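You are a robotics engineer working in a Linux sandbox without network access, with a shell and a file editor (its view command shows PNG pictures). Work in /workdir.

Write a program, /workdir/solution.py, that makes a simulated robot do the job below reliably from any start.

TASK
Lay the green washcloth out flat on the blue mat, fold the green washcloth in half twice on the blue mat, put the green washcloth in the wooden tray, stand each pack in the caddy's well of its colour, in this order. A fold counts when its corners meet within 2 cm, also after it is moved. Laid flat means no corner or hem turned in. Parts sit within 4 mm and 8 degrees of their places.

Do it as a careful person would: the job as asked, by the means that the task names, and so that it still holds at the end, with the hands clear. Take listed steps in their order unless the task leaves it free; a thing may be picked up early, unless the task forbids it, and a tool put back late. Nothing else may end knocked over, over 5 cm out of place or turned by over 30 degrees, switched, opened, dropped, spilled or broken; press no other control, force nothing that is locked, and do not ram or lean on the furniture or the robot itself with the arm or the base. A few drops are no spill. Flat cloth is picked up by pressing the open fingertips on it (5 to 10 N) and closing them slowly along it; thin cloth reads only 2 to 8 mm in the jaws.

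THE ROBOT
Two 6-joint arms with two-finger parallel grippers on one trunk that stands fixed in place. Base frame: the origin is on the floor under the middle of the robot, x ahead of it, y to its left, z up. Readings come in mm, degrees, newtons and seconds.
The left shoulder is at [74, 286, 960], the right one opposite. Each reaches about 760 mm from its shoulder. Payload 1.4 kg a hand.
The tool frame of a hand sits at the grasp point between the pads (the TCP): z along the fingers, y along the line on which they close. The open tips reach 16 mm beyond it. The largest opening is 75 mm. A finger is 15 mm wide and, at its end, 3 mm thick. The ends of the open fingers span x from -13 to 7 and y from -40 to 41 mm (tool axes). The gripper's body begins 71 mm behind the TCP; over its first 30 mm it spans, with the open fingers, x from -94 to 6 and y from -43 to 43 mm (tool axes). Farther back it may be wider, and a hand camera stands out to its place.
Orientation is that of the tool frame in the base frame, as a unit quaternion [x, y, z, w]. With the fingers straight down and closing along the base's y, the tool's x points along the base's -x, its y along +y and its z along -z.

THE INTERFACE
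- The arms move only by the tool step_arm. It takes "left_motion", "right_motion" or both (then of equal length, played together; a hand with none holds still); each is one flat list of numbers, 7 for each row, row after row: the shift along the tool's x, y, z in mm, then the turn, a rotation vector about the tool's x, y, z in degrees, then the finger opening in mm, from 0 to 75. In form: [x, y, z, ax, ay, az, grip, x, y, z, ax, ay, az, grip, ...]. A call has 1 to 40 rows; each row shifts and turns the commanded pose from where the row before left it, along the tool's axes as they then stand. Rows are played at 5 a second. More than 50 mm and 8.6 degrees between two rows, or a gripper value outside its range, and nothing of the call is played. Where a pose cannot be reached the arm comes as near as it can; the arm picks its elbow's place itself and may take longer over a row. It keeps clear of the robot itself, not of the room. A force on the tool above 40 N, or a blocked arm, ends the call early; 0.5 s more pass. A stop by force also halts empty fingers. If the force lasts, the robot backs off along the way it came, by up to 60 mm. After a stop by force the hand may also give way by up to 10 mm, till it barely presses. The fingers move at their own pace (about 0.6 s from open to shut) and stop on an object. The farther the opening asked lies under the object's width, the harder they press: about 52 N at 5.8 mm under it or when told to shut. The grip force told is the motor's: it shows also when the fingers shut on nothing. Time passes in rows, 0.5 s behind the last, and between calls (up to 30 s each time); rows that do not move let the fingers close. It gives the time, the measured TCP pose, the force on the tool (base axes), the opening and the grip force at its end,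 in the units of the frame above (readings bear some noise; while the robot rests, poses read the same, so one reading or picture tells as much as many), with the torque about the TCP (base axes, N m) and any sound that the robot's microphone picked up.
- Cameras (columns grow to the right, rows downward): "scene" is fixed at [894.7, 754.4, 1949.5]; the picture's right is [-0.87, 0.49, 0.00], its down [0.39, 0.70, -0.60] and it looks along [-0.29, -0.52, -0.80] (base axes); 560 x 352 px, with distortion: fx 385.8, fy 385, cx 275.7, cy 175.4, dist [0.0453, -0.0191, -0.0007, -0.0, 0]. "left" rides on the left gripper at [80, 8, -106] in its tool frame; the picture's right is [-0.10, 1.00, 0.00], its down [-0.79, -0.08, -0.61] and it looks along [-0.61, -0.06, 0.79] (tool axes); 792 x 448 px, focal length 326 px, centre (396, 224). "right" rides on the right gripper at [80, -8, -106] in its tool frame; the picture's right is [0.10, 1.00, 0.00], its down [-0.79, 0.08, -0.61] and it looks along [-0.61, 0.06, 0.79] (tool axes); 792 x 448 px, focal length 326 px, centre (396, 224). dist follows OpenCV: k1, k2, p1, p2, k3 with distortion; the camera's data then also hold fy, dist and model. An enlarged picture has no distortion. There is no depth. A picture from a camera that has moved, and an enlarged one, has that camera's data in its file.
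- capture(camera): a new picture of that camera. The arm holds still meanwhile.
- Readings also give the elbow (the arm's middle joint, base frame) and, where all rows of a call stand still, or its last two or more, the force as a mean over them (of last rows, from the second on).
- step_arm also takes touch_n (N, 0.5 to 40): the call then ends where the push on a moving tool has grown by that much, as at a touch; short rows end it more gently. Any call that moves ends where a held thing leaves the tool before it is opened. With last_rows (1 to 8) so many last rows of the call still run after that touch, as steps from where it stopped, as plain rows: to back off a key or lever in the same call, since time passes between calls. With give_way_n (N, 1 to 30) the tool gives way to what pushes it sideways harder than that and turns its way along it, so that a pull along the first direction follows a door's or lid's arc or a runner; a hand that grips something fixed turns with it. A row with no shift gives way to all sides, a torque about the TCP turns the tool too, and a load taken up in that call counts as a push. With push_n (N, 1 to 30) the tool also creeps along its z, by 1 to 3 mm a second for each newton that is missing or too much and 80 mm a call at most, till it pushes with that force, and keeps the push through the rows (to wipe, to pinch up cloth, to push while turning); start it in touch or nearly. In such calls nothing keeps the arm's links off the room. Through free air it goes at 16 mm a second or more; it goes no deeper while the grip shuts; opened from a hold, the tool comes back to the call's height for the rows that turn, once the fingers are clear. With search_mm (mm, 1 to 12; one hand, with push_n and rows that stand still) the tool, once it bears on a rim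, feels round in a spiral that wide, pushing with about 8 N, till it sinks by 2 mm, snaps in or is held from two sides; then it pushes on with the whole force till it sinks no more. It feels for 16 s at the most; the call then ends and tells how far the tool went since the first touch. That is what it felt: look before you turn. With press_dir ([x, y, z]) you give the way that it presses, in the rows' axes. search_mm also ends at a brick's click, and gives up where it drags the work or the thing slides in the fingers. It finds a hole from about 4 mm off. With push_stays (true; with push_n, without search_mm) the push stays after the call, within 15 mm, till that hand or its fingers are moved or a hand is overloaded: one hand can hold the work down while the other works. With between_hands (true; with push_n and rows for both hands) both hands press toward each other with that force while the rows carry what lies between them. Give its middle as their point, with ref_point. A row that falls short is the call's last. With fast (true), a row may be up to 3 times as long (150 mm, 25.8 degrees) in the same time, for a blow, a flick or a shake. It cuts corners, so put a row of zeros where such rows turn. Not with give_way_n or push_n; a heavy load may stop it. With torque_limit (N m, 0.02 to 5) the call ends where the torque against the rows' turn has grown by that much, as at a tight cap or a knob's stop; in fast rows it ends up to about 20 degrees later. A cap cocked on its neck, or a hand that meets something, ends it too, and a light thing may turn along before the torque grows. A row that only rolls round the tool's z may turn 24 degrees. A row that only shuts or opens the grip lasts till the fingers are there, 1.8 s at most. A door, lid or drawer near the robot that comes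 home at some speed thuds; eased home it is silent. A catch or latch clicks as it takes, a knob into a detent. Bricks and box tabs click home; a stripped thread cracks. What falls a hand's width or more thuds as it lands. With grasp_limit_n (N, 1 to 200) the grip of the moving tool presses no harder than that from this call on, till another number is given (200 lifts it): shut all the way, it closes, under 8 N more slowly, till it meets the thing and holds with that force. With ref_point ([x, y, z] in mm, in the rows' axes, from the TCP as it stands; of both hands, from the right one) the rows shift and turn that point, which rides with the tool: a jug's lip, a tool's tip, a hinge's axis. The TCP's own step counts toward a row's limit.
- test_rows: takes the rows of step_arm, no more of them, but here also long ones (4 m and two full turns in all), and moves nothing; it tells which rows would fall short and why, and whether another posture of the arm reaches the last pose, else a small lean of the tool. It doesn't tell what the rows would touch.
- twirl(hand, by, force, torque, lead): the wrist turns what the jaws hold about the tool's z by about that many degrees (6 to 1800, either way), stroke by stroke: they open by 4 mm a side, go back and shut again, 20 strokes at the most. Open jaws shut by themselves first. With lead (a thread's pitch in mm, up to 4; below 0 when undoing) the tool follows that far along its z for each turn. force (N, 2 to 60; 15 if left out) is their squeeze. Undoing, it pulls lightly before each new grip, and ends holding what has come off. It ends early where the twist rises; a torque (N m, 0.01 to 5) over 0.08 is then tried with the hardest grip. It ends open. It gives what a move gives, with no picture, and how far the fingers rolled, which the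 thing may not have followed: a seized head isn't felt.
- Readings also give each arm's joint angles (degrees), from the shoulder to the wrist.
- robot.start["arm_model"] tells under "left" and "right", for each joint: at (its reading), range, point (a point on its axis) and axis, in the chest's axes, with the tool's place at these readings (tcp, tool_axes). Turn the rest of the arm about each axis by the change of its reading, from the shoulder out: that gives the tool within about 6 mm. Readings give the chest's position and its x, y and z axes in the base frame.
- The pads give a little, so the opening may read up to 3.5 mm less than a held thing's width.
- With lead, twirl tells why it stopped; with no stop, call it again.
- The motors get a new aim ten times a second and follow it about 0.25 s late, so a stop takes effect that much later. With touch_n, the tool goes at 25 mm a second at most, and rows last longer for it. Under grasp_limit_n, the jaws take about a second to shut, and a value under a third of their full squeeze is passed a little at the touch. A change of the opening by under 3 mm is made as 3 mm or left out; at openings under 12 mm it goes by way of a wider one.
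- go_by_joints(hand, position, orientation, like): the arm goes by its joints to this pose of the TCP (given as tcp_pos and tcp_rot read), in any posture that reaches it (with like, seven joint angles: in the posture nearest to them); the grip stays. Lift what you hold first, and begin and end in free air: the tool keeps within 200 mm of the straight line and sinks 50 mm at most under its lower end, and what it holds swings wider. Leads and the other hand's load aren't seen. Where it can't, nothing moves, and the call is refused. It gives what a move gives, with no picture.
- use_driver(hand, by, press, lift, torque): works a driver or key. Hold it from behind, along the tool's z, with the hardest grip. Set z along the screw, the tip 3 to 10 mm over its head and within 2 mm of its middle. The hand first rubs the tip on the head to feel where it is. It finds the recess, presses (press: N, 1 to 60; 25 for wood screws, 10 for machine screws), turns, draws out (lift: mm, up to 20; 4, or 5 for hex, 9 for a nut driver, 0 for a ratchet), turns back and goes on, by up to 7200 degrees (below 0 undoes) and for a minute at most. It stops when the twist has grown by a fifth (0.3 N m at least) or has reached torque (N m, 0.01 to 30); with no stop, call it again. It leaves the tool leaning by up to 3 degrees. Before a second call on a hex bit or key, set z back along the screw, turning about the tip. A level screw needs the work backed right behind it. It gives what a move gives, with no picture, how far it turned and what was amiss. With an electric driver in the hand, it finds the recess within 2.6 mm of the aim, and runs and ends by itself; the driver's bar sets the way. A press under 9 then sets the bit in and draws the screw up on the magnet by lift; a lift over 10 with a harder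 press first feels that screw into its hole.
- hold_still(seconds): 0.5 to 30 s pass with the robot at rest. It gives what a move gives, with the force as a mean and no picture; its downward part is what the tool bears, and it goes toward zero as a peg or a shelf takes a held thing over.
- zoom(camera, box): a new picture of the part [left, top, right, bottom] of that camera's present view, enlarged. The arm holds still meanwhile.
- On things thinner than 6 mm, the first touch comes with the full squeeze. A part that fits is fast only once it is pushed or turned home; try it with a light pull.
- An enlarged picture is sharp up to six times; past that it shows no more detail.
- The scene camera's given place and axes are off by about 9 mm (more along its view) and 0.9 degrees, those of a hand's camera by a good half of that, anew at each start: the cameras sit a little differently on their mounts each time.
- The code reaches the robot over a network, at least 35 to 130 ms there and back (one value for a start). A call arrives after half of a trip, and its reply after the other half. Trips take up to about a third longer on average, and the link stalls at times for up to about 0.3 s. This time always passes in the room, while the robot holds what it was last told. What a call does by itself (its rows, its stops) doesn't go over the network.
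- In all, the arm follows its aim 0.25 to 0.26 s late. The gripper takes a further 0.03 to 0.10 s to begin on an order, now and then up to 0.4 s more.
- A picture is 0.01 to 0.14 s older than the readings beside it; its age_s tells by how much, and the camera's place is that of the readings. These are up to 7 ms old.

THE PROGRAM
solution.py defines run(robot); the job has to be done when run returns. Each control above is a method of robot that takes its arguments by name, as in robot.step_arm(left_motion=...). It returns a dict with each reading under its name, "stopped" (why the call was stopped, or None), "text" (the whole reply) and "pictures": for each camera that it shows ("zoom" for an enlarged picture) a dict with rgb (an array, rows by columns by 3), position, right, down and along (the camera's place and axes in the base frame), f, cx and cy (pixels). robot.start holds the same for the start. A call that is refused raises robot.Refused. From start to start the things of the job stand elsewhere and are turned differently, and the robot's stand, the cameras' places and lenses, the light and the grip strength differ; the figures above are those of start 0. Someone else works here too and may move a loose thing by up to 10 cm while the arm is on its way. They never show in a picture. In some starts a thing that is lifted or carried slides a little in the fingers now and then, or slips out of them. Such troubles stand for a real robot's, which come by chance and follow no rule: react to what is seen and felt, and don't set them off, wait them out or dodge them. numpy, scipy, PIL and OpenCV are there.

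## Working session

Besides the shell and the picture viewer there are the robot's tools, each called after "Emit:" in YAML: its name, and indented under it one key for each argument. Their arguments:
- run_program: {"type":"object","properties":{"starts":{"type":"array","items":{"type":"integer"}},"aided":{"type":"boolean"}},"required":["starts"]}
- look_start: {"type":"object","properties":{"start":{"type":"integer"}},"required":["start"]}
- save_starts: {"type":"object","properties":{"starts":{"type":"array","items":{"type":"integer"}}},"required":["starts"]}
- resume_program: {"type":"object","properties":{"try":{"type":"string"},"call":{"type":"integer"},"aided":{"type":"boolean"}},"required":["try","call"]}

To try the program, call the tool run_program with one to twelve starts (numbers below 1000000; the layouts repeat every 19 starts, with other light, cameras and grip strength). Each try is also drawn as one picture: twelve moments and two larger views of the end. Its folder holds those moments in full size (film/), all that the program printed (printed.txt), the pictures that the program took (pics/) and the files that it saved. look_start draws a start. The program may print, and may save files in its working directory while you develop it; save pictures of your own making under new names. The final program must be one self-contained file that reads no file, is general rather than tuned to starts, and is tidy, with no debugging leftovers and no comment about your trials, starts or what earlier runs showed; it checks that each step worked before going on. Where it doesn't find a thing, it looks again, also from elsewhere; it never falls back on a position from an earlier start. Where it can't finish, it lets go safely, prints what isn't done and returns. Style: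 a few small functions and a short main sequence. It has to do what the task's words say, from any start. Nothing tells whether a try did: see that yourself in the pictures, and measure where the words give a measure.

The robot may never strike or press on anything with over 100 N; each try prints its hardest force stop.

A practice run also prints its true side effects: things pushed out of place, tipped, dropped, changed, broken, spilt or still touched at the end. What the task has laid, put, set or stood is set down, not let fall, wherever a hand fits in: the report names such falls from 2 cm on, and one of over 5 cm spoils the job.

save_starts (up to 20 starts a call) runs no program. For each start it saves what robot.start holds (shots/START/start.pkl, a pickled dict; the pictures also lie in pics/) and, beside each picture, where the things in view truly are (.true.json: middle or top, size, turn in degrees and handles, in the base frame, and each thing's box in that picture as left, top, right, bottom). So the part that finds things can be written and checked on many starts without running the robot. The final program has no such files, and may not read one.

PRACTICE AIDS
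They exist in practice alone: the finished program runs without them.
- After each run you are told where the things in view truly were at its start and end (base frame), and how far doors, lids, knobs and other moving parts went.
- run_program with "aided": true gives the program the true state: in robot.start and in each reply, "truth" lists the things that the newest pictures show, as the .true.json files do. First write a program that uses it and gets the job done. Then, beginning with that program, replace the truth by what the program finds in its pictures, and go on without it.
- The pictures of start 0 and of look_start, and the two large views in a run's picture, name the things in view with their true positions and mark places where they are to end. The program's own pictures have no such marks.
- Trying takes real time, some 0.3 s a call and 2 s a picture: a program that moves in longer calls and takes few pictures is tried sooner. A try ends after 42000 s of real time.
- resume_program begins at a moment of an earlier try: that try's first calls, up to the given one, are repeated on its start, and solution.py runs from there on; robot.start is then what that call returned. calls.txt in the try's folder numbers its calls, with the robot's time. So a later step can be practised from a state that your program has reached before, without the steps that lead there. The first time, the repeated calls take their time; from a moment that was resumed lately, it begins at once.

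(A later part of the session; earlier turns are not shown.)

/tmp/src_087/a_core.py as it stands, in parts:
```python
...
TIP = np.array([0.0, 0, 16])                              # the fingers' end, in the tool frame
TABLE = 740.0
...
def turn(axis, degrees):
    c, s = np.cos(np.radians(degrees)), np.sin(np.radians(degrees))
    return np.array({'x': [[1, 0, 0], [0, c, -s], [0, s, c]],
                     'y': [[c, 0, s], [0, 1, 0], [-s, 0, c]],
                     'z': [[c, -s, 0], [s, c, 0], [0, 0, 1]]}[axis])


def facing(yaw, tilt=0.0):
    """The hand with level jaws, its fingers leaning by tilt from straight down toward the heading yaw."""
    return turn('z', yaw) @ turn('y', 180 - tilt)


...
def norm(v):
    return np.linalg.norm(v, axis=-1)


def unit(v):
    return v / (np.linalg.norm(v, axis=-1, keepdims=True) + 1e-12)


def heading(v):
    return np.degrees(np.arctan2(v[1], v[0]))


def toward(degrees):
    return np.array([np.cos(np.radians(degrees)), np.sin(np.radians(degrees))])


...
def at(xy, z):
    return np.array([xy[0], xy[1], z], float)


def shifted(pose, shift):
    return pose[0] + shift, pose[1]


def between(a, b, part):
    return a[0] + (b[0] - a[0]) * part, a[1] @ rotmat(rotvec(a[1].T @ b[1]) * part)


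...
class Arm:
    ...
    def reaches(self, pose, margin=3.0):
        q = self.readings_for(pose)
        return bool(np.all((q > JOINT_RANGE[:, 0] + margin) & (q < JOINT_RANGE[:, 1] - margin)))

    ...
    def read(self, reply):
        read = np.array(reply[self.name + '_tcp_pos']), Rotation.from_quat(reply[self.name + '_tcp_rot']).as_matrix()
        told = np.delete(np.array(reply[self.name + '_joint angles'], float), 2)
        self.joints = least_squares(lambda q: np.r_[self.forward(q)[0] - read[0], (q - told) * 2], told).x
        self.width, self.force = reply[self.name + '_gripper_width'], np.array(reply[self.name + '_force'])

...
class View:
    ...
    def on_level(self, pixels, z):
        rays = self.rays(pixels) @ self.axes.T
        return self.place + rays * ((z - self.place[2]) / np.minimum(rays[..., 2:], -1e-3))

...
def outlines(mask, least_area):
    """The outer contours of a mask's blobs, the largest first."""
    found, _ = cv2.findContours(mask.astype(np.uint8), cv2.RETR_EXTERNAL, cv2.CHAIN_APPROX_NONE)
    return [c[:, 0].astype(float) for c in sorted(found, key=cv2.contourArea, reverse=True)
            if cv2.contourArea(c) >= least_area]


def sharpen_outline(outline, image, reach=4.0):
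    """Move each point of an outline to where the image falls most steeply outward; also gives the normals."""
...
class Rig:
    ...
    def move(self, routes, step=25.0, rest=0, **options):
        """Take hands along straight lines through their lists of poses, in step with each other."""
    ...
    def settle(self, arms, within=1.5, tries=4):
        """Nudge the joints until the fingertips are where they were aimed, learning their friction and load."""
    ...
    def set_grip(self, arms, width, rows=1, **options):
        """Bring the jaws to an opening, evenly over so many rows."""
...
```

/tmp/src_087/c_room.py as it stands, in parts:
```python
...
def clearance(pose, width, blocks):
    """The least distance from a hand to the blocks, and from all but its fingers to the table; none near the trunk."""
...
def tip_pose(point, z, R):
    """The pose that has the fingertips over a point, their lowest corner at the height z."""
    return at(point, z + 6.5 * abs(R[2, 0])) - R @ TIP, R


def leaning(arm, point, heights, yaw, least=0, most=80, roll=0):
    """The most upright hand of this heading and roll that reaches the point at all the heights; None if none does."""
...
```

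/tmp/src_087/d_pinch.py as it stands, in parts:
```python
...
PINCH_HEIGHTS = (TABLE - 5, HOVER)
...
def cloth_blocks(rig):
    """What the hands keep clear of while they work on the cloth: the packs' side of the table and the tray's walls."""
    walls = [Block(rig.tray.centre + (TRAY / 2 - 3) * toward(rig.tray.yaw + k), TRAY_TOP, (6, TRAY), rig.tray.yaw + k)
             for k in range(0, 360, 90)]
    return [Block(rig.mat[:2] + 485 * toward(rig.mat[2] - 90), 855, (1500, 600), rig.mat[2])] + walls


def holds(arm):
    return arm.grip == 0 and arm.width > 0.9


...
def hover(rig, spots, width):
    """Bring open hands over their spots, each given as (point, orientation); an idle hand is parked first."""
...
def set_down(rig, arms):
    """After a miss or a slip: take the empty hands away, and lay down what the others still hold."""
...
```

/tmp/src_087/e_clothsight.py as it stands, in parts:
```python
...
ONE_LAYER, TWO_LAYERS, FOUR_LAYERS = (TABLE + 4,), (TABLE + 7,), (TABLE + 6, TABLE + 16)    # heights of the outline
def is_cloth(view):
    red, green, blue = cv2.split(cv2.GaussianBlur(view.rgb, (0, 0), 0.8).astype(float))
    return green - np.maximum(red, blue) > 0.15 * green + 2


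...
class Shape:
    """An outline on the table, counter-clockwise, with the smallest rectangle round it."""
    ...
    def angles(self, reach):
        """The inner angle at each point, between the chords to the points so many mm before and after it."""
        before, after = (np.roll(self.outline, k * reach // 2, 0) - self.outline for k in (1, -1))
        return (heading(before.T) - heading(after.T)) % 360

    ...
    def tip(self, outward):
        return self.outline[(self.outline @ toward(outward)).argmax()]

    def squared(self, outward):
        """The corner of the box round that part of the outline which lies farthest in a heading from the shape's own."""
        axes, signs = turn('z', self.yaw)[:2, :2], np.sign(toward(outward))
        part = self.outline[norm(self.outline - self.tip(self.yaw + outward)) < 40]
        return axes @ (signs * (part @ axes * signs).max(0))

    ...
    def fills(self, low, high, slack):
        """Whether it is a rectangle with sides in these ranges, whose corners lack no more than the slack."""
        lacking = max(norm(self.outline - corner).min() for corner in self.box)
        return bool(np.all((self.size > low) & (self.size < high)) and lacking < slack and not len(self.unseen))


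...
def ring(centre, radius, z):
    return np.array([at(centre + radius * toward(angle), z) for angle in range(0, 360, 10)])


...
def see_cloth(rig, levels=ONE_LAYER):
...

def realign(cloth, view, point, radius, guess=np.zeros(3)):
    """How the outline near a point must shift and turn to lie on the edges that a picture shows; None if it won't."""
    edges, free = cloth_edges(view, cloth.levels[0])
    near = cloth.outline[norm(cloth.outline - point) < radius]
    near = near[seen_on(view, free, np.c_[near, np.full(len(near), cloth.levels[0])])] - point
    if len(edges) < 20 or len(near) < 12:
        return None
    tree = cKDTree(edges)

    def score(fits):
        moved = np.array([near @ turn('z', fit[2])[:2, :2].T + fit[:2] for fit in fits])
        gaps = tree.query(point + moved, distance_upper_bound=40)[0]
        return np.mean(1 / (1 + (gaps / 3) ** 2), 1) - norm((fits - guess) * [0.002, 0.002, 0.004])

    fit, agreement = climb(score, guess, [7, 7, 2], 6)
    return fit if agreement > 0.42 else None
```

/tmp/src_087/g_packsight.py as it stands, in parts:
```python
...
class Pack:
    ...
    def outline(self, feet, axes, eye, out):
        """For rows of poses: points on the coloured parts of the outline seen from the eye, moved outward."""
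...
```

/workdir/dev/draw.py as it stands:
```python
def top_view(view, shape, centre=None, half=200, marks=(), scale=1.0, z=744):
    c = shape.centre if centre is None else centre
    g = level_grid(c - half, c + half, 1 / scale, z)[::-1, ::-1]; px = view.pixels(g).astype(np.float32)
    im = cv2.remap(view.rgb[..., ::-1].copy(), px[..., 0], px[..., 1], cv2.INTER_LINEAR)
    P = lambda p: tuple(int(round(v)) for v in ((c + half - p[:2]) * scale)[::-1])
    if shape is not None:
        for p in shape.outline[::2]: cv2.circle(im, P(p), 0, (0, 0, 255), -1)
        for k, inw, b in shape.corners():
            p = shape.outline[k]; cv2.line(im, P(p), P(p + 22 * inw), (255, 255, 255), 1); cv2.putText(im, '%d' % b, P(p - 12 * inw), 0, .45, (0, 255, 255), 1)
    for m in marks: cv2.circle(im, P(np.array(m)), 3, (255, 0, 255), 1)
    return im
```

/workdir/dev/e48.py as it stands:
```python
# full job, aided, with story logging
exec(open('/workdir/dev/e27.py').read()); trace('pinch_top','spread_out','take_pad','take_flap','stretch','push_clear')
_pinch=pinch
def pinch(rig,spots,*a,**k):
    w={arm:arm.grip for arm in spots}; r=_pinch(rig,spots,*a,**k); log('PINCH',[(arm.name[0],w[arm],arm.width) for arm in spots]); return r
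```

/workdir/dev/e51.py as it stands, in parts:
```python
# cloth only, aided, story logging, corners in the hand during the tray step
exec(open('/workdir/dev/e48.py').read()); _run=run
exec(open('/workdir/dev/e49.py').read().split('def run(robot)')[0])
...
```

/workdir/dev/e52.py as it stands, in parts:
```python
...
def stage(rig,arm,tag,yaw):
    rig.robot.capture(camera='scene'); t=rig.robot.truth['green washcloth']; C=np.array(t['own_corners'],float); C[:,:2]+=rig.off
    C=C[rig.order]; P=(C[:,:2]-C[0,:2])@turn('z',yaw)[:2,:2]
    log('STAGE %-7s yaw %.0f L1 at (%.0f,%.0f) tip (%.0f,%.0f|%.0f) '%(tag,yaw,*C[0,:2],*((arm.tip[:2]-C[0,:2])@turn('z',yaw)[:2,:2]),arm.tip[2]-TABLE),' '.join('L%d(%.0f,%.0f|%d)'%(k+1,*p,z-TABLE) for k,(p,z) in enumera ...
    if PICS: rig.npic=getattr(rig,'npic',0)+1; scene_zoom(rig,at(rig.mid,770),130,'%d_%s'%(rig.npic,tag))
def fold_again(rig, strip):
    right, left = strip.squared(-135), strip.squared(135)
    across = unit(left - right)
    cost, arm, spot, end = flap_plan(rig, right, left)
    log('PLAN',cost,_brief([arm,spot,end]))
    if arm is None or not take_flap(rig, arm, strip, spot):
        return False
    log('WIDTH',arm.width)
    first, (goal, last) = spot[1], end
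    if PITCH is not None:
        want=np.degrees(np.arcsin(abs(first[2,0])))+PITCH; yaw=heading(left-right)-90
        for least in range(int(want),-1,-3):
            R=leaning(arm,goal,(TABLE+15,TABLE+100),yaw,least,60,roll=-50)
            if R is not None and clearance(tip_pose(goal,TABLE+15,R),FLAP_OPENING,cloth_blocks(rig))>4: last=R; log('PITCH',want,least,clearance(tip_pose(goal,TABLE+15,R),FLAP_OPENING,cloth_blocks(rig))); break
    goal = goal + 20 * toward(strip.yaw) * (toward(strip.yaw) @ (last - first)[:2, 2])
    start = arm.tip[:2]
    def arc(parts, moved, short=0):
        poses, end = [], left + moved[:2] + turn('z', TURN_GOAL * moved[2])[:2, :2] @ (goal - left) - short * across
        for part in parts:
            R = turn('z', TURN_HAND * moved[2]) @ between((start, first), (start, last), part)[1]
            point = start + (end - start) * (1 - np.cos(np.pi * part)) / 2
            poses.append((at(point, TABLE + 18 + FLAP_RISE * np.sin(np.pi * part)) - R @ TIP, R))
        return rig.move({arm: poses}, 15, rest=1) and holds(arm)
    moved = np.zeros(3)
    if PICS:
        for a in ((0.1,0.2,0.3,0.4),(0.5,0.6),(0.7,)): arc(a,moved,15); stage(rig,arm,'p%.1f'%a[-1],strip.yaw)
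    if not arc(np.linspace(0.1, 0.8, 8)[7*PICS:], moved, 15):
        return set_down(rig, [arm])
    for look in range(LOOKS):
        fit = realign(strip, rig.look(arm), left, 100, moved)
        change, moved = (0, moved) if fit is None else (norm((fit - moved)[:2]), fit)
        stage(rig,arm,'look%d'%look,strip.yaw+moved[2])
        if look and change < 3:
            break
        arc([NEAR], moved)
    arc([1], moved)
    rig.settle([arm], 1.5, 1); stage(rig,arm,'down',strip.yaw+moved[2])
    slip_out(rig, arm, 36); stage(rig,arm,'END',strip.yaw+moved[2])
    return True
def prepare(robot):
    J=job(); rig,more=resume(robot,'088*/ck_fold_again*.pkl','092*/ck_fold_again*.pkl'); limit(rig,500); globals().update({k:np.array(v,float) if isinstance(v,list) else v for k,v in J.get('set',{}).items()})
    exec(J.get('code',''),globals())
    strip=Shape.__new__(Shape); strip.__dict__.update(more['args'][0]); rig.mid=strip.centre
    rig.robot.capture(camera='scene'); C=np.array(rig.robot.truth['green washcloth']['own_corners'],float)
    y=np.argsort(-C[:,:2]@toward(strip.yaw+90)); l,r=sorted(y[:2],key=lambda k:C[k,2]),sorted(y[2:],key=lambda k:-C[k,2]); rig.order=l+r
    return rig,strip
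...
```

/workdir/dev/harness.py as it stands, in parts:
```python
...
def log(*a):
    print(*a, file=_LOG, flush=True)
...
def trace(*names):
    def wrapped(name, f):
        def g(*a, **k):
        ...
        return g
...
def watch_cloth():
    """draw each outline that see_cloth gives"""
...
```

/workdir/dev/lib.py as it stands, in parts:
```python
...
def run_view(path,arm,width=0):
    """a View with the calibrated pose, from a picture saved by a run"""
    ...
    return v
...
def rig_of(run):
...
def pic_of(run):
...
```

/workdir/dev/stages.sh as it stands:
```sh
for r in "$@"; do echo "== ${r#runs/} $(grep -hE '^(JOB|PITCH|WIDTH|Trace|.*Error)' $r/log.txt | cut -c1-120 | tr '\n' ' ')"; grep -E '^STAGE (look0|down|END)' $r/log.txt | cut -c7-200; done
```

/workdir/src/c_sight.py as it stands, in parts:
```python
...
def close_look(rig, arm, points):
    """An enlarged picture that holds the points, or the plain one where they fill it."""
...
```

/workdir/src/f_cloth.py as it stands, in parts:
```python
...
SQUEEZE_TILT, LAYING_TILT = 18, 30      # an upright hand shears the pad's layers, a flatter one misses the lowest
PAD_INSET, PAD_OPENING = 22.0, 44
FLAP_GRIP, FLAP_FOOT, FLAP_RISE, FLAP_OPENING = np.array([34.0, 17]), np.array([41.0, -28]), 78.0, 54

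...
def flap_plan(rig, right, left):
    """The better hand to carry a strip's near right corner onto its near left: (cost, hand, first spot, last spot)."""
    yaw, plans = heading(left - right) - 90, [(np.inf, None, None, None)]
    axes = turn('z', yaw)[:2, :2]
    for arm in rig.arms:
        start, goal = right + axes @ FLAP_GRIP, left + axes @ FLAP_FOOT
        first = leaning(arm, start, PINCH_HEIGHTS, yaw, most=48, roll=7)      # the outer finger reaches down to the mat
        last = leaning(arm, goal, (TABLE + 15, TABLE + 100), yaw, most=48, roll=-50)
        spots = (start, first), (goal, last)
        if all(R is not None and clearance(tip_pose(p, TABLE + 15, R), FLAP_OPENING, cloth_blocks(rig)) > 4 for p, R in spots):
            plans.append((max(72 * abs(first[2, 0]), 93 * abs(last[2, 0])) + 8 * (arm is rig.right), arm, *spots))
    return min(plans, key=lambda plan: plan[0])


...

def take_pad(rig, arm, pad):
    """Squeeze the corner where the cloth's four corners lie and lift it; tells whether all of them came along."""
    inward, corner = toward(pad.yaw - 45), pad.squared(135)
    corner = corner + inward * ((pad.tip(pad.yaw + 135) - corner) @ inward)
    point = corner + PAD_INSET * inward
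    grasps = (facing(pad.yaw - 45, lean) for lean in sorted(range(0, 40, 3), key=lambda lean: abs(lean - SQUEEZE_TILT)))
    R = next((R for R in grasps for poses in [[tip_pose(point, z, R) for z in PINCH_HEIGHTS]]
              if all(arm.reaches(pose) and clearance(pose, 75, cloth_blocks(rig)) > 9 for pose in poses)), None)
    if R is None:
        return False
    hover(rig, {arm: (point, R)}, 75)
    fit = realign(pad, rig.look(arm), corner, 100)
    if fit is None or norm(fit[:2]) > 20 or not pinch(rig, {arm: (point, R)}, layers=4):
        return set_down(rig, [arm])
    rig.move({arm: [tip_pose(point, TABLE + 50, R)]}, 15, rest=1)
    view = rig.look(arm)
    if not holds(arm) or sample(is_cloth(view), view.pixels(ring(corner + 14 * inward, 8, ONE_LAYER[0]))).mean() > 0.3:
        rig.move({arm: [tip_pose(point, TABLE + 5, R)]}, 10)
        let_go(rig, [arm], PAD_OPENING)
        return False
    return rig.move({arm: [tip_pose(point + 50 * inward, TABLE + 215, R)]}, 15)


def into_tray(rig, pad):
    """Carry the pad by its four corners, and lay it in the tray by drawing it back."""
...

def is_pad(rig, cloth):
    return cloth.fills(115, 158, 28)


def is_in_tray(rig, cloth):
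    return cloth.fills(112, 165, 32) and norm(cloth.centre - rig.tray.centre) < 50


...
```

```bash
cd /workdir && for s in 27 28 29 30 38 39 43 44; do echo == $s $(grep PINCH runs/092_start$s/log.txt | tail -1); grep HAND runs/092_start$s/log.txt | cut -c6-; done; for r in runs/076* runs/081* runs/082* runs/088* runs/092*; do grep -A6 '^into_tray.*True' $r/log.txt >/dev/null && awk -v r=${r#runs/} '/^into_tray.*True/{f=1} f&&/^SEE/{f=0; print r,$5,$6,"a",$10,"lack",$16,"sp",$NF}' $r/log.txt; done
```

```text
== 27 PINCH [('l', 75, 7.0)]
taken    w7.0 z212 D(2,-4,6) C(2,-4,12) B(2,-1,-16) A(13,-2,4) sp 13
t66      w5.8 z225 D(-1,3,6) C(-1,2,10) B(1,5,-19) A(13,3,-1) sp 27
t36      w5.8 z13 D(-0,2,6) C(-1,2,11) B(2,5,-18) A(14,3,0) sp 19
t36      w43.8 z8 D(1,-3,9) C(3,6,10) B(7,2,-14) A(17,10,3) sp 21
== 28 PINCH [('l', 75, 7.2)]
taken    w6.9 z213 D(17,3,-1) C(21,4,7) B(7,5,-13) A(15,4,-3) sp 5
t66      w6.3 z229 D(24,0,-4) C(24,7,4) B(12,4,-16) A(21,4,-6) sp 13
t42      w6.3 z27 D(24,1,-3) C(25,6,6) B(12,4,-16) A(20,4,-5) sp 8
t42      w43.8 z19 D(23,4,2) C(27,1,6) B(12,-4,-19) A(19,3,-7) sp 9
== 29 PINCH [('l', 75, 8.6)]
taken    w8.6 z213 D(12,-1,-8) C(16,-2,1) B(2,1,-24) A(8,1,-17) sp 6
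t59      w8.2 z231 D(11,1,-7) C(14,-2,0) B(1,2,-27) A(7,1,-19) sp 17
t30      w8.2 z9 D(12,1,-5) C(15,-2,3) B(3,3,-25) A(9,2,-17) sp 5
t30      w44.3 z9 D(10,3,-6) C(15,-6,2) B(-2,-0,-24) A(7,0,-15) sp 9
== 30 PINCH [('l', 75, 9.8)]
taken    w9.8 z216 D(13,-1,-8) C(17,2,-9) B(16,3,-16) A(14,4,10) sp 9
t38      w9.4 z225 D(15,1,-6) C(19,6,-9) B(15,5,-17) A(16,6,9) sp 14
t30      w9.4 z12 D(12,-1,-3) C(16,3,-7) B(13,3,-14) A(11,0,16) sp 17
t30      w44.1 z12 D(11,0,2) C(15,6,-5) B(11,6,-13) A(11,-17,16) sp 28
== 38 PINCH [('l', 75, 11.1)]
taken    w10.7 z219 D(19,0,-6) C(19,6,4) B(14,4,-21) A(17,4,-11) sp 7
t66      w10.4 z237 D(13,2,-5) C(15,8,3) B(9,5,-23) A(13,4,-14) sp 22
t51      w10.4 z29 D(13,1,-3) C(15,8,7) B(9,5,-21) A(13,4,-13) sp 18
t51      w44.4 z28 D(29,6,4) C(30,9,10) B(11,7,-16) A(26,2,-3) sp 9
== 39 PINCH [('l', 75, 9.5)]
taken    w9.5 z212 D(12,-2,-5) C(14,-4,7) B(7,2,-19) A(11,1,-12) sp 6
t53      w8.8 z224 D(10,0,-3) C(12,-1,8) B(6,2,-22) A(11,2,-14) sp 21
t30      w8.8 z9 D(11,2,-3) C(13,-0,9) B(8,3,-21) A(11,3,-13) sp 11
t30      w43.6 z9 D(12,4,0) C(13,3,10) B(8,5,-16) A(13,4,-10) sp 10
== 43 PINCH [('l', 75, 8.4)]
taken    w8.4 z216 D(19,-1,1) C(22,1,8) B(9,-2,-15) A(15,0,-4) sp 6
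t50      w7.2 z226 D(17,3,-1) C(22,2,7) B(9,0,-19) A(15,2,-6) sp 10
t30      w7.2 z12 D(18,3,3) C(21,0,8) B(9,-0,-15) A(14,2,-2) sp 4
t30      w43.8 z10 D(12,2,1) C(14,6,9) B(7,2,-17) A(10,-1,-7) sp 8
== 44 PINCH [('l', 75, 7.4)]
taken    w7.4 z213 D(12,1,10) C(2,-0,-26) B(17,0,-2) A(8,-2,0) sp 9
t59      w6.4 z229 D(10,3,9) C(-2,0,-25) B(14,2,-4) A(4,1,2) sp 23
t30      w6.4 z7 D(-13,-8,22) C(-4,-0,-22) B(13,0,-1) A(2,-2,4) sp 35
t30      w43.8 z7 D(-15,-8,24) C(-1,-6,-18) B(12,-0,-4) A(-2,3,13) sp 38
076_start12 [193.8, 148.6] a 0.33 lack 44.7 sp 101
076_start14 [145.5, 135.8] a 0.27 lack 18.7 sp 18
076_start16 [130.2, 142.7] a 0.26 lack 13.8 sp 16
076_start18 [136.0, 137.3] a 0.27 lack 10.2 sp 13
076_start3 [144.0, 145.8] a 0.29 lack 19.3 sp 11
076_start4 [139.4, 146.3] a 0.28 lack 28.9 sp 55
076_start7 [152.2, 137.4] a 0.30 lack 9.3 sp 12
076_start9 [143.3, 151.6] a 0.29 lack 24.7 sp 20
082_start12 [154.6, 138.6] a 0.28 lack 25.4 sp 14
082_start4 [157.9, 137.7] a 0.27 lack 34.9 sp 11
082_start9 [132.6, 138.5] a 0.25 lack 16.1 sp 11
088_start19 [129.4, 145.4] a 0.26 lack 15.4 sp 28
088_start20 [157.2, 136.2] a 0.30 lack 13.6 sp 51
088_start21 [150.5, 139.4] a 0.29 lack 15.6 sp 13
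088_start22 [145.0, 140.0] a 0.27 lack 23.9 sp 8
088_start23 [149.2, 141.1] a 0.28 lack 25.8 sp 17
088_start24 [156.8, 132.3] a 0.28 lack 29.7 sp 65
088_start26 [154.2, 135.2] a 0.30 lack 13.2 sp 14
092_start27 [149.4, 150.5] a 0.31 lack 21.7 sp 25
092_start28 [143.2, 142.2] a 0.29 lack 14.9 sp 12
092_start29 [144.4, 139.1] a 0.28 lack 15.1 sp 15
092_start30 [150.9, 144.5] a 0.30 lack 16.3 sp 42
092_start38 [141.9, 145.7] a 0.27 lack 37.7 sp 16
092_start39 [137.5, 136.2] a 0.27 lack 11.0 sp 13
092_start43 [135.8, 142.3] a 0.27 lack 16.4 sp 16
092_start44 [163.2, 137.5] a 0.32 lack 16.5 sp 41
```

```bash
cd /workdir && cat > dev/o_tips.py <<'E'
exec(open('/workdir/dev/lib.py').read())
import re
def tips_of(view,corner,inward,reach=4,sharp=128):
    cloth=is_cloth(view); c=outlines(cloth,300)[0]
    c=sharpen_outline(c,cv2.GaussianBlur(cloth.astype(float),(0,0),1),2)[0]
    s=Shape(view.on_level(c,TABLE+8)[:,:2],(),())
    a=s.angles(reach); local=(s.outline-corner)@turn('z',heading(inward))[:2,:2]
    k=(a<sharp)&(norm(local)<40)
    return local[k],a[k],local
ims=[]
for run in sorted(r for p in sys.argv[1:] for r in glob.glob('runs/'+p)):
    L=open(run+'/log.txt').read().split('\n'); P=pic_of(run); rig=rig_of(run)
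    for j,l in enumerate(L):
        if l.startswith('CHECKPOINT into_tray'):
            i=next((i for i in range(j,len(L)) if L[i].startswith('realign')),None)
            if i is None: continue
            k=int(re.search(r'#(\d+)',L[i-1])[1]); t=[x for x in L[:j] if x.startswith('TRUE')][-1]
            C=np.array(eval(re.search(r'\[\[.*?\]\]',t)[0]),float); C=C[np.argsort(C[:,2])]
            yaw=float(re.search(r'yaw (\S+)',L[i])[1]); corner=np.array(eval(re.search(r'\) (\[.*?\]) 100',L[i])[1])); inward=toward(yaw-45)
            v=run_view(P[k],rig.left,75); T,a,local=tips_of(v,corner,inward); W=(C[:,:2]-corner)@turn('z',yaw-45)[:2,:2]
            print(run[5:].ljust(12),'sp',t.split()[-1].rjust(2),'anti %2.0f'%np.ptp(W[:,1]),W[:,1].round().astype(int),'seen %2.0f'%(np.ptp(T[:,1]) if len(T) else -1),T[:,1].round().astype(int),a.round().astype(int))
E
python3 dev/o_tips.py '076*' '081*' '082*' '088*' '092*' 2>&1 | tail -32
```

```text
076_start12  sp 15 anti 14 [-15 -20  -6 -15] seen 10 [-15  -5] [113 123]
076_start14  sp  8 anti  5 [2 5 0 2] seen  0 [-3] [111]
076_start16  sp 17 anti 15 [-10   0   2   4] seen 12 [ -4 -16] [124 128]
076_start18  sp 10 anti  9 [-14  -5  -6 -14] seen -1 [] []
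076_start3   sp  9 anti  8 [-8 -7 -2  0] seen  1 [-11 -10] [115 123]
076_start4   sp 63 anti 59 [ 36   3   3 -23] seen  2 [3 5] [ 96 123]
076_start7   sp 13 anti 13 [-6  7 -3  2] seen 13 [ 0 13  1] [124 112 121]
076_start9   sp 23 anti 12 [ 1  1 13  5] seen  1 [-1  0] [121 115]
082_start12  sp 21 anti 21 [-14  -5   7   1] seen 23 [-15   8] [126 127]
082_start4   sp  9 anti  9 [-7  1  2 -4] seen  0 [-5] [120]
082_start9   sp 12 anti 10 [-7 -7  3 -5] seen  0 [-7] [112]
088_start19  sp 18 anti 18 [-11  -1   7   2] seen -1 [] []
088_start20  sp 13 anti 13 [-10   4   2   2] seen  0 [-10] [113]
088_start21  sp 10 anti  8 [-7  1  1 -7] seen  1 [-5 -4] [112 109]
088_start22  sp 15 anti 15 [-4  2 10  4] seen  0 [-5] [108]
088_start23  sp 17 anti 15 [ -8 -10   3 -12] seen 13 [-6  7 -4] [114  99 118]
088_start24  sp 22 anti 22 [-18  -8   0   5] seen 10 [-18  -7  -9 -16] [110 126 126 124]
088_start26  sp  9 anti  8 [-7  1 -2  1] seen -1 [] []
092_start27  sp 31 anti 26 [-23 -24   2  -7] seen 26 [  5 -17 -19   7] [105 115 116 120]
092_start28  sp 10 anti  9 [-1 -3  5 -2] seen  0 [-3] [111]
092_start29  sp 14 anti 14 [-10  -4   0   4] seen  0 [-12] [111]
092_start30  sp 27 anti 26 [-18  -6   2   8] seen 20 [ -1 -18 -20   0] [116 112 121 110]
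092_start38  sp 12 anti 12 [-8  1  3  5] seen  0 [-7] [108]
092_start39  sp 15 anti 14 [-13  -3  -1   1] seen  0 [-12] [118]
092_start43  sp  7 anti  5 [-2  2 -1 -3] seen  1 [0 1] [118 121]
092_start44  sp 26 anti 23 [-14 -12   9  -7] seen 25 [  7 -15 -17   8] [104 105 122 126]
```

```bash
cd /workdir && for r in runs/076* runs/081* runs/082* runs/088* runs/092*; do awk -v r=${r#runs/} '/^fold_again.*True/{f=1} f&&/^SEE/{f=0; print r,$5,$6,"a",$10,"lack",$16,"fill",$18,"sp",$NF}' $r/log.txt; done | sort -k11 -n | column -t; grep -n "def zoom\|box" src/g_packsight.py src/h_packs.py src/c_sight.py src/b_calib.py | head; cat src/c_sight.py
```

```text
src/h_packs.py:201:    around = box_points((-45, 45), (-45, 45), (-8, foot[2] + pack.height + 12 - CADDY_TOP), 200) + at(pack.well, CADDY_TOP)
# ---------------------------------------------------------------- looking at the table

def covered_by(view, parts, margin):
    """The pixels within the hulls of sets of points."""
    mask = np.zeros(view.rgb.shape[:2], np.uint8)
    for part in parts:
        cv2.fillConvexPoly(mask, cv2.convexHull(np.clip(view.pixels(part), -9000, 9000).astype(np.int32)), 1)
    return morph(mask, cv2.MORPH_DILATE, 2 * margin + 1)


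def hidden_by_hand(view, margin=6):
    """The pixels that the camera's own hand may cover."""
    if not hasattr(view, 'arm'):
        return np.zeros(view.rgb.shape[:2], bool)
    place, axes = view.arm.camera_mount(view.arm.errors)
    fingers, body = hand_shape(view.width)
    parts = (*np.split(fingers, 2), body[body[:, 2] > -95])
    return covered_by(view, [view.place + (part - place) @ axes @ view.axes.T for part in parts], margin)


def find_wall(rig, views):
    """The pale blue wall on the robot's right stands where the table's warm colour ends."""
    grid = level_grid(rig.mat[:2] + [-120, -800], rig.mat[:2] + [300, -200], 4.0, TABLE)
    warmth = []
    for view in views:
        red, blue = (sample(view.rgb[..., k], view.pixels(grid)) + 1 for k in (0, 2))
        warmth.append(np.ma.array(np.log(red / blue), mask=~seen_on(view, ~hidden_by_hand(view), grid)))
    profile = np.ma.median(np.ma.concatenate(warmth), 0)
    cool, warm = np.percentile(profile.compressed(), [15, 85])
    gain = np.cumsum((profile - 0.65 * cool - 0.35 * warm).filled(0))
    rig.wall = Block([0, grid[0, gain.argmin(), 1] - 1000], 3000, (4000, 2000))


def viewpoint(rig, arm, point, yaw, distance):
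    """A steep view of a point from a heading, with the point clear of the fingers; None if out of reach."""
    for tilt, nearer in itertools.product((0, 5, -5, 10, -10, 15, -15, 20, -20, 25, 30, 35), (1, 0.88)):
        R = facing(yaw, tilt)
        pose = point - facing(yaw, tilt + 22)[:, 2] * distance * nearer - R @ arm.mount[0], R
        if (arm.reaches(pose, 5) and pose[0][0] > 190 and pose[0][2] > 900 and arm.side * pose[0][1] > -60
                and clearance(pose, 0, []) > 40 and rig.wall_room(arm, pose, 0) > 40):
            return pose
    return None


def viewpoints(rig, arm, point, count, distance):
    """Views of a point from headings that lie far apart, the nearest to the hand first."""
    found = [viewpoint(rig, arm, point, arm.bearing(point) + off, distance) for off in range(-75, 76, 15)]
    found = [pose for pose in found if pose]
    found = [pose for pose in found if tilt_of(pose[1]) < min(tilt_of(R) for _, R in found) + 16]
    picks = np.linspace(0, len(found) - 1, count) if count > 1 else [(len(found) - 1) / 2]
    found = [found[k] for k in np.unique(np.round(picks).astype(int))] if found else []
    turns = [norm(arm.readings_for(pose) - arm.joints) for pose in found]
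    return found[::-1] if turns and turns[-1] < turns[0] else found


def survey(rig, arm, point, count=2, distance=470.0):
    views, arm.grip = [], 0.0
    for pose in viewpoints(rig, arm, point, count, distance):
        rig.swing({arm: pose})
        views.append(rig.look(arm))
    return views


def blank_view(arm, pose, width=0.0):
    view = View({'rgb': np.zeros((*PICTURE[::-1], 3), np.uint8), **arm.lens}, arm.camera_pose(pose))
    view.arm, view.width = arm, width
    return view


def shows(arm, pose, point):
    view = blank_view(arm, pose)
    return view.inside(view.pixels(point), 40)


def close_look(rig, arm, points):
    """An enlarged picture that holds the points, or the plain one where they fill it."""
    pixels = blank_view(arm, arm.pose).pixels(points)
    low, high = pixels.min(0), pixels.max(0)
    size = PICTURE * np.clip(((high - low) / PICTURE).max(), 1 / 6, 1)
    corner = np.clip((low + high - size) / 2, 0, PICTURE - size)
    return rig.look(arm, None if size[0] > 0.7 * PICTURE[0] else [*corner, *(corner + size)])


def climb(score, start, steps, rounds=4):
    """The parameters near the start that score best, by ever finer grids; score takes rows of parameters."""
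    pattern = np.array(list(itertools.product((0, -1, 1, -2, 2)[:5 if len(start) < 4 else 3], repeat=len(start))))
    best, steps = np.array(start, float), np.array(steps, float)
    for _ in range(rounds):
        scores = score(best + pattern * steps)
        best, steps = best + pattern[scores.argmax()] * steps, steps * (0.5 if len(start) < 4 else 0.7)
    return best, scores.max()

bash: column: command not found
```

```bash
cd /workdir && for r in runs/076* runs/081* runs/082* runs/088* runs/092*; do awk -v r=${r#runs/} '/^fold_again.*True/{f=1} f&&/^SEE/{f=0; print $NF,r,$5,$6,"a",$10,"lack",$16,"fill",$18}' $r/log.txt; done | sort -n
```

```text
7 092_start43 [134.9, 127.7] a 0.25 lack 7.3 fill 0.946
8 076_start14 [133.9, 130.6] a 0.26 lack 5.9 fill 0.945
8 082_start4 [127.0, 126.7] a 0.24 lack 4.7 fill 0.963
9 076_start3 [143.6, 131.8] a 0.26 lack 13.9 fill 0.888
9 082_start4 [128.0, 134.1] a 0.25 lack 8.7 fill 0.940
9 088_start26 [139.1, 130.5] a 0.26 lack 10.3 fill 0.918
10 076_start18 [142.3, 133.6] a 0.27 lack 16.2 fill 0.903
10 088_start21 [131.8, 135.7] a 0.26 lack 7.2 fill 0.947
10 092_start28 [130.2, 130.8] a 0.25 lack 6.9 fill 0.947
12 082_start9 [133.7, 136.5] a 0.26 lack 10.6 fill 0.929
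12 092_start38 [135.6, 129.6] a 0.26 lack 9.0 fill 0.944
13 076_start7 [131.7, 130.9] a 0.26 lack 7.3 fill 0.959
13 088_start20 [131.7, 133.0] a 0.26 lack 7.2 fill 0.951
14 092_start29 [131.2, 130.3] a 0.25 lack 5.7 fill 0.952
15 076_start12 [139.9, 133.6] a 0.26 lack 10.0 fill 0.901
15 088_start22 [146.4, 134.1] a 0.27 lack 18.2 fill 0.891
15 092_start39 [130.2, 133.9] a 0.26 lack 5.4 fill 0.965
17 076_start16 [133.4, 138.7] a 0.27 lack 8.3 fill 0.944
17 088_start23 [134.2, 137.6] a 0.26 lack 12.3 fill 0.918
18 088_start19 [143.1, 136.6] a 0.27 lack 15.9 fill 0.894
21 082_start12 [129.4, 136.7] a 0.25 lack 11.0 fill 0.913
22 088_start24 [132.7, 135.3] a 0.26 lack 7.9 fill 0.952
23 076_start9 [138.7, 136.0] a 0.26 lack 15.5 fill 0.904
26 092_start44 [133.7, 142.4] a 0.27 lack 11.8 fill 0.931
27 092_start30 [135.0, 135.6] a 0.26 lack 9.7 fill 0.925
31 092_start27 [132.7, 146.3] a 0.27 lack 10.5 fill 0.900
63 076_start4 [132.0, 140.0] a 0.26 lack 16.0 fill 0.908
```

```bash
cd /workdir && cp -r src /tmp/src_092 && python3 - <<'E'
s=open('src/f_cloth.py').read()
s=s.replace("""        last = leaning(arm, goal, (TABLE + 15, TABLE + 100), yaw, most=48, roll=-50)
""","""        pitch = 0 if first is None else int(np.degrees(np.arcsin(abs(first[2, 0])))) + 8      # keeps the flap's far side up
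        last = leaning(arm, goal, (TABLE + 15, TABLE + 100), yaw, pitch, 48, roll=-50)
""")
s=s.replace("np.array([41.0, -28])","np.array([41.0, -33])")
old=s[s.index("    first, (goal, last) = spot[1], end"):s.index("    rig.settle([arm], 1.5, 1)\n    slip_out")]
new='''    first, (goal, last) = spot[1], end
    foot = goal - left + 14 * toward(strip.yaw) * (toward(strip.yaw) @ (last - first)[:2, 2])      # pitching swings the flap's end
    start = arm.tip[:2]

    def arc(parts, moved):
        poses, turned = [], turn('z', moved[2])
        for part in parts:
            R = turned @ between((start, first), (start, last), part)[1]
            point = start + (left + moved[:2] + turned[:2, :2] @ foot - start) * (1 - np.cos(np.pi * part)) / 2
            poses.append((at(point, TABLE + 18 + FLAP_RISE * np.sin(np.pi * part)) - R @ TIP, R))
        return rig.move({arm: poses}, 15, rest=1) and holds(arm)

    if not arc(np.linspace(0.1, 0.8, 8), at(15 * unit(right - left), 0)):
        return set_down(rig, [arm])
    moved = np.zeros(3)
    for look in range(4):       # the lower half may slide a little with each move of the flap
        fit = realign(strip, rig.look(arm), left, 100, moved)
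        change, moved = (0, moved) if fit is None else (norm((fit - moved)[:2]), fit)
        if look and change < 3:
            break
        arc([0.91], moved)
    arc([1], moved)
'''
s=s.replace(old,new).replace("    across = unit(left - right)\n","")
old=s[s.index("def take_pad"):s.index("    rig.move({arm: [tip_pose(point, TABLE + 50, R)]}, 15, rest=1)")]
new='''def view_corners(rig, pad):
    """Hover over where the cloth's four corners lie: that place, the hand's orientation and how far left each visible tip is."""
    arm, inward, corner = rig.left, toward(pad.yaw - 45), pad.squared(135)
    corner = corner + inward * ((pad.tip(pad.yaw + 135) - corner) @ inward)
    for lean in sorted(range(0, 40, 3), key=lambda lean: abs(lean - SQUEEZE_TILT)):
        spot = corner + PAD_INSET * inward, facing(pad.yaw - 45, lean)
        poses = [tip_pose(spot[0], z, spot[1]) for z in PINCH_HEIGHTS]
        if all(arm.reaches(pose) and clearance(pose, 75, cloth_blocks(rig)) > 9 for pose in poses):
            hover(rig, {arm: spot}, 75)
            tips = tips_near(close_look(rig, arm, ring(corner, 48, TABLE + 8)), corner, 36)
            return corner, spot[1], (tips - corner) @ toward(pad.yaw + 45)
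    return None


def take_pad(rig, arm, pad):
    """Squeeze the cloth's four corners and lift them; tells whether all of them came along."""
    corner, R, tips = view_corners(rig, pad)
    fit, inward = realign(pad, rig.look(arm), corner, 100), toward(pad.yaw - 45)
    corner = corner + np.clip(min(tips, default=-7) + 4, -12, 4) * toward(pad.yaw + 45)     # the lowest corner lies rightmost
    point = corner + PAD_INSET * inward
    if fit is None or norm(fit[:2]) > 20 or not pinch(rig, {arm: (point, R)}, layers=4):
        return set_down(rig, [arm])
'''
s=s.replace(old,new)
s=s.replace('''def is_pad(rig, cloth):
    return cloth.fills(115, 158, 28)
''','''def is_pad(rig, cloth):
    """Whether the cloth is folded twice, within reach, and with its corners together."""
    seen = cloth.fills(115, 158, 28) and view_corners(rig, cloth)
    return bool(seen) and max(seen[2], default=0) - min(seen[2], default=0) < 17.5
''')
s=s.replace("cloth.fills(112, 165, 32) and norm","cloth.fills(112, 175, 45) and norm")
open('src/f_cloth.py','w').write(s)
s=open('src/e_clothsight.py').read()
s=s.replace('''def realign(cloth''','''def tips_near(view, point, radius):
    """The sharp tips of the cloth's outline near a point, in an enlarged picture."""
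    found = [Shape(view.on_level(edge, TABLE + 8)[:, :2], (), ()) for edge in outlines(is_cloth(view), 5000)]
    tips = np.concatenate([np.zeros((0, 2))] + [shape.outline[shape.angles(4) < 125] for shape in found])
    return tips[norm(tips - point) < radius]


def realign(cloth''')
open('src/e_clothsight.py','w').write(s)
s=open('dev/e48.py').read()
s=s.replace("'stretch','push_clear')","'stretch','push_clear','view_corners')")
open('dev/e48.py','w').write(s)
E
cat > dev/e53.py <<'E'
# src fold 2 + pad check (+ tray) from a fold_again checkpoint. JOB {set, code, tray}
exec(open('/workdir/dev/e52.py').read().split('def fold_again')[0]); exec('def prepare'+open('/workdir/dev/e52.py').read().split('def prepare')[1].split('def run')[0])
watch_cloth(); trace('realign','view_corners','take_flap','flap_plan')
_pinch=pinch
def pinch(rig,spots,*a,**k):
    r=_pinch(rig,spots,*a,**k); log('WIDTH',[arm.width for arm in spots]); return r
TRAY_TOO=0
def run(robot):
    rig,strip=prepare(robot)
    try:
        went=fold_again(rig,strip); log('WENT',went)
        if went:
            pad=see_cloth(rig,FOUR_LAYERS); stage(rig,rig.left,'END',pad.yaw); log('ISPAD',is_pad(rig,pad))
            if TRAY_TOO: into_tray(rig,pad); pad=see_cloth(rig,FOUR_LAYERS); stage(rig,rig.left,'END',pad.yaw)
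    except Exception: log(traceback.format_exc())
E
dev/build.sh dev/e53.py; python3 dev/undef.py
python3 - <<'E'
import json
level='''
def work_jaws(rig, arms, width, rows, still=None):
    if still is None:
        return rig.set_grip(arms, width, rows)
    ends = {}
    for arm in arms:
        jaws = arm.aim[1][:, 1] * np.sign(arm.aim[1][:2, 1] @ (still - arm.tip[:2])) * [1,1,0]
        ends[arm] = [shifted(arm.aim, jaws * (arm.width - max(width, 5)) / 2)]
    travel = max(norm(end[0] - arm.aim[0]) for arm, (end,) in ends.items())
    return rig.move(ends, travel / rows + 0.01, rest=1, grip=width)
'''
json.dump([{},{'code':level},{},{'code':level}],open('/workdir/dev/queue.json','w'))
E
sed -i 's/(JOB|PITCH|WIDTH|Trace|.\*Error)/(JOB|PITCH|WIDTH|ISPAD|view_corners|Trace|.*Error)/; s/cut -c1-120/sed "s,view_corners.*-> .*R([-0-9,]*),tips," | cut -c1-40/' dev/stages.sh; sed -i 's/s,view_corners.\*-> .\*R(\[-0-9,\]\*),tips,/s|view_corners.*-> .*R([-0-9,]*)|tips|/' dev/stages.sh; cat dev/stages.sh
```

```text
built
undefined: {'stage'}
unused: []
for r in "$@"; do echo "== ${r#runs/} $(grep -hE '^(JOB|PITCH|WIDTH|ISPAD|view_corners|Trace|.*Error)' $r/log.txt | sed "s|view_corners.*-> .*R([-0-9,]*)|tips|" | cut -c1-40 | tr '\n' ' ')"; grep -E '^STAGE (look0|down|END)' $r/log.txt | cut -c7-200; done
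```

Emit:
resume_program:
  try: "runs/092_start27"
  call: 110
  aided: true

```text
start 27: the program ran to its end; ended at 238 s after 25 calls; force stops 0; side effects: none; picture: runs/101_start27/film.png
truly, at the start (base frame, mm): green washcloth middle [438.0, 342.0, 754.0], its own corners [[512.0, 321.0, 749.0], [491.0, 260.0, 745.0], [349.0, 223.0, 743.0], [360.0, 471.0, 744.0]], 52% lying open; blue mat top [528.0, 0.0, 741.0], turned -90.0 degrees; towel basket top [759.0, 311.0, 745.0], turned -116.0 degrees; baby shampoo bottle middle [339.0, -211.0, 795.0], turned -20.0 degrees; hair rinse bottle middle [446.0, -381.0, 790.0], turned -113.0 degrees; curl spray can middle [464.0, -273.0, 792.0], turned -147.0 degrees; hair butter jar middle [383.0, -380.0, 767.0], turned -8.0 degrees; scalp oil bottle middle [356.0, -489.0, 775.0], turned 51.0 degrees; hair foam bottle middle [363.0, -299.0, 782.0], turned 100.0 degrees; white hair wash caddy middle [588.0, -310.0, 755.0], turned -90.0 degrees
truly, at the end (base frame, mm): green washcloth middle [431.0, 70.0, 755.0], its own corners [[369.0, 140.0, 749.0], [370.0, 136.0, 744.0], [390.0, 117.0, 762.0], [378.0, 138.0, 766.0]], 28% lying open; blue mat top [528.0, 0.0, 741.0], turned -90.0 degrees; towel basket top [759.0, 311.0, 745.0], turned -116.0 degrees; baby shampoo bottle middle [339.0, -211.0, 795.0], turned -20.0 degrees; hair rinse bottle middle [446.0, -381.0, 790.0], turned -113.0 degrees; curl spray can middle [464.0, -273.0, 792.0], turned -147.0 degrees; hair butter jar middle [383.0, -380.0, 767.0], turned -8.0 degrees; scalp oil bottle middle [356.0, -489.0, 775.0], turned 51.0 degrees; hair foam bottle middle [363.0, -299.0, 782.0], turned 100.0 degrees; white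 hair wash caddy middle [588.0, -310.0, 755.0], turned -90.0 degrees; wooden tray middle [759.0, 311.0, 760.0], turned -116.0 degrees
```

Emit:
resume_program:
  try: "runs/092_start27"
  call: 110
  aided: true

```text
start 27: the program ran to its end; ended at 238 s after 25 calls; force stops 0; side effects: none; picture: runs/102_start27/film.png
truly, at the start (base frame, mm): green washcloth middle [438.0, 342.0, 754.0], its own corners [[512.0, 321.0, 749.0], [491.0, 260.0, 745.0], [349.0, 223.0, 743.0], [360.0, 471.0, 744.0]], 52% lying open; blue mat top [528.0, 0.0, 741.0], turned -90.0 degrees; towel basket top [759.0, 311.0, 745.0], turned -116.0 degrees; baby shampoo bottle middle [339.0, -211.0, 795.0], turned -20.0 degrees; hair rinse bottle middle [446.0, -381.0, 790.0], turned -113.0 degrees; curl spray can middle [464.0, -273.0, 792.0], turned -147.0 degrees; hair butter jar middle [383.0, -380.0, 767.0], turned -8.0 degrees; scalp oil bottle middle [356.0, -489.0, 775.0], turned 51.0 degrees; hair foam bottle middle [363.0, -299.0, 782.0], turned 100.0 degrees; white hair wash caddy middle [588.0, -310.0, 755.0], turned -90.0 degrees
truly, at the end (base frame, mm): green washcloth middle [436.0, 76.0, 753.0], its own corners [[374.0, 140.0, 750.0], [375.0, 135.0, 744.0], [377.0, 129.0, 768.0], [376.0, 140.0, 762.0]], 26% lying open; blue mat top [528.0, 0.0, 741.0], turned -90.0 degrees; towel basket top [759.0, 311.0, 745.0], turned -116.0 degrees; baby shampoo bottle middle [339.0, -211.0, 795.0], turned -20.0 degrees; hair rinse bottle middle [446.0, -381.0, 790.0], turned -113.0 degrees; curl spray can middle [464.0, -273.0, 792.0], turned -147.0 degrees; hair butter jar middle [383.0, -380.0, 767.0], turned -8.0 degrees; scalp oil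 bottle middle [356.0, -489.0, 775.0], turned 51.0 degrees; hair foam bottle middle [363.0, -299.0, 782.0], turned 100.0 degrees; white hair wash caddy middle [588.0, -310.0, 755.0], turned -90.0 degrees; wooden tray middle [759.0, 311.0, 760.0], turned -116.0 degrees
```

Emit:
resume_program:
  try: "runs/092_start27"
  call: 110
  aided: true

```text
start 27: the program ran to its end; ended at 241 s after 28 calls; force stops 0; side effects: none; picture: runs/103_start27/film.png
truly, at the start (base frame, mm): green washcloth middle [438.0, 342.0, 754.0], its own corners [[512.0, 321.0, 749.0], [491.0, 260.0, 745.0], [349.0, 223.0, 743.0], [360.0, 471.0, 744.0]], 52% lying open; blue mat top [528.0, 0.0, 741.0], turned -90.0 degrees; towel basket top [759.0, 311.0, 745.0], turned -116.0 degrees; baby shampoo bottle middle [339.0, -211.0, 795.0], turned -20.0 degrees; hair rinse bottle middle [446.0, -381.0, 790.0], turned -113.0 degrees; curl spray can middle [464.0, -273.0, 792.0], turned -147.0 degrees; hair butter jar middle [383.0, -380.0, 767.0], turned -8.0 degrees; scalp oil bottle middle [356.0, -489.0, 775.0], turned 51.0 degrees; hair foam bottle middle [363.0, -299.0, 782.0], turned 100.0 degrees; white hair wash caddy middle [588.0, -310.0, 755.0], turned -90.0 degrees
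truly, at the end (base frame, mm): green washcloth middle [433.0, 75.0, 753.0], its own corners [[366.0, 134.0, 749.0], [367.0, 132.0, 744.0], [376.0, 125.0, 770.0], [373.0, 137.0, 764.0]], 26% lying open; blue mat top [528.0, 0.0, 741.0], turned -90.0 degrees; towel basket top [759.0, 311.0, 745.0], turned -116.0 degrees; baby shampoo bottle middle [339.0, -211.0, 795.0], turned -20.0 degrees; hair rinse bottle middle [446.0, -381.0, 790.0], turned -113.0 degrees; curl spray can middle [464.0, -273.0, 792.0], turned -147.0 degrees; hair butter jar middle [383.0, -380.0, 767.0], turned -8.0 degrees; scalp oil bottle middle [356.0, -489.0, 775.0], turned 51.0 degrees; hair foam bottle middle [363.0, -299.0, 782.0], turned 100.0 degrees; white hair wash caddy middle [588.0, -310.0, 755.0], turned -90.0 degrees; wooden tray middle [759.0, 311.0, 760.0], turned -116.0 degrees
```

Emit:
resume_program:
  try: "runs/092_start27"
  call: 110
  aided: true

```text
start 27: the program ran to its end; ended at 238 s after 25 calls; force stops 0; side effects: none; picture: runs/104_start27/film.png
truly, at the start (base frame, mm): green washcloth middle [438.0, 342.0, 754.0], its own corners [[512.0, 321.0, 749.0], [491.0, 260.0, 745.0], [349.0, 223.0, 743.0], [360.0, 471.0, 744.0]], 52% lying open; blue mat top [528.0, 0.0, 741.0], turned -90.0 degrees; towel basket top [759.0, 311.0, 745.0], turned -116.0 degrees; baby shampoo bottle middle [339.0, -211.0, 795.0], turned -20.0 degrees; hair rinse bottle middle [446.0, -381.0, 790.0], turned -113.0 degrees; curl spray can middle [464.0, -273.0, 792.0], turned -147.0 degrees; hair butter jar middle [383.0, -380.0, 767.0], turned -8.0 degrees; scalp oil bottle middle [356.0, -489.0, 775.0], turned 51.0 degrees; hair foam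 bottle middle [363.0, -299.0, 782.0], turned 100.0 degrees; white hair wash caddy middle [588.0, -310.0, 755.0], turned -90.0 degrees
truly, at the end (base frame, mm): green washcloth middle [435.0, 77.0, 753.0], its own corners [[372.0, 139.0, 750.0], [374.0, 136.0, 745.0], [375.0, 129.0, 769.0], [374.0, 141.0, 763.0]], 26% lying open; blue mat top [528.0, 0.0, 741.0], turned -90.0 degrees; towel basket top [759.0, 311.0, 745.0], turned -116.0 degrees; baby shampoo bottle middle [339.0, -211.0, 795.0], turned -20.0 degrees; hair rinse bottle middle [446.0, -381.0, 790.0], turned -113.0 degrees; curl spray can middle [464.0, -273.0, 792.0], turned -147.0 degrees; hair butter jar middle [383.0, -380.0, 767.0], turned -8.0 degrees; scalp oil bottle middle [356.0, -489.0, 775.0], turned 51.0 degrees; hair foam bottle middle [363.0, -299.0, 782.0], turned 100.0 degrees; white hair wash caddy middle [588.0, -310.0, 755.0], turned -90.0 degrees; wooden tray middle [759.0, 311.0, 760.0], turned -116.0 degrees
```

```bash
cd /workdir; dev/stages.sh runs/10[1-4]*
```

```text
== 101_start27 JOB {} WIDTH [6.7] tips [-1.8]) ISPAD True 
END     yaw 2 L1 at (364,132) tip (37,-72|139)  L2(-1,4|9) L3(8,2|26) L4(19,-20|22) sp 31
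== 102_start27 JOB {'code': '\ndef work_jaws(rig, arms, WIDTH [6.1] tips [-1.01]) ISPAD True 
END     yaw -1 L1 at (369,131) tip (35,-65|138)  L2(-1,5|10) L3(1,5|22) L4(2,-6|28) sp 11
== 103_start27 JOB {} WIDTH [6.4] tips [-2.8]) ISPAD True 
END     yaw 2 L1 at (361,128) tip (37,-64|137)  L2(-1,2|9) L3(6,5|24) L4(9,-7|30) sp 13
== 104_start27 JOB {'code': '\ndef work_jaws(rig, arms, WIDTH [6.4] tips [-1.9, -1.6]) ISPAD True 
END     yaw -1 L1 at (368,132) tip (33,-65|139)  L2(-2,3|10) L3(-0,5|23) L4(1,-7|29) sp 12
```

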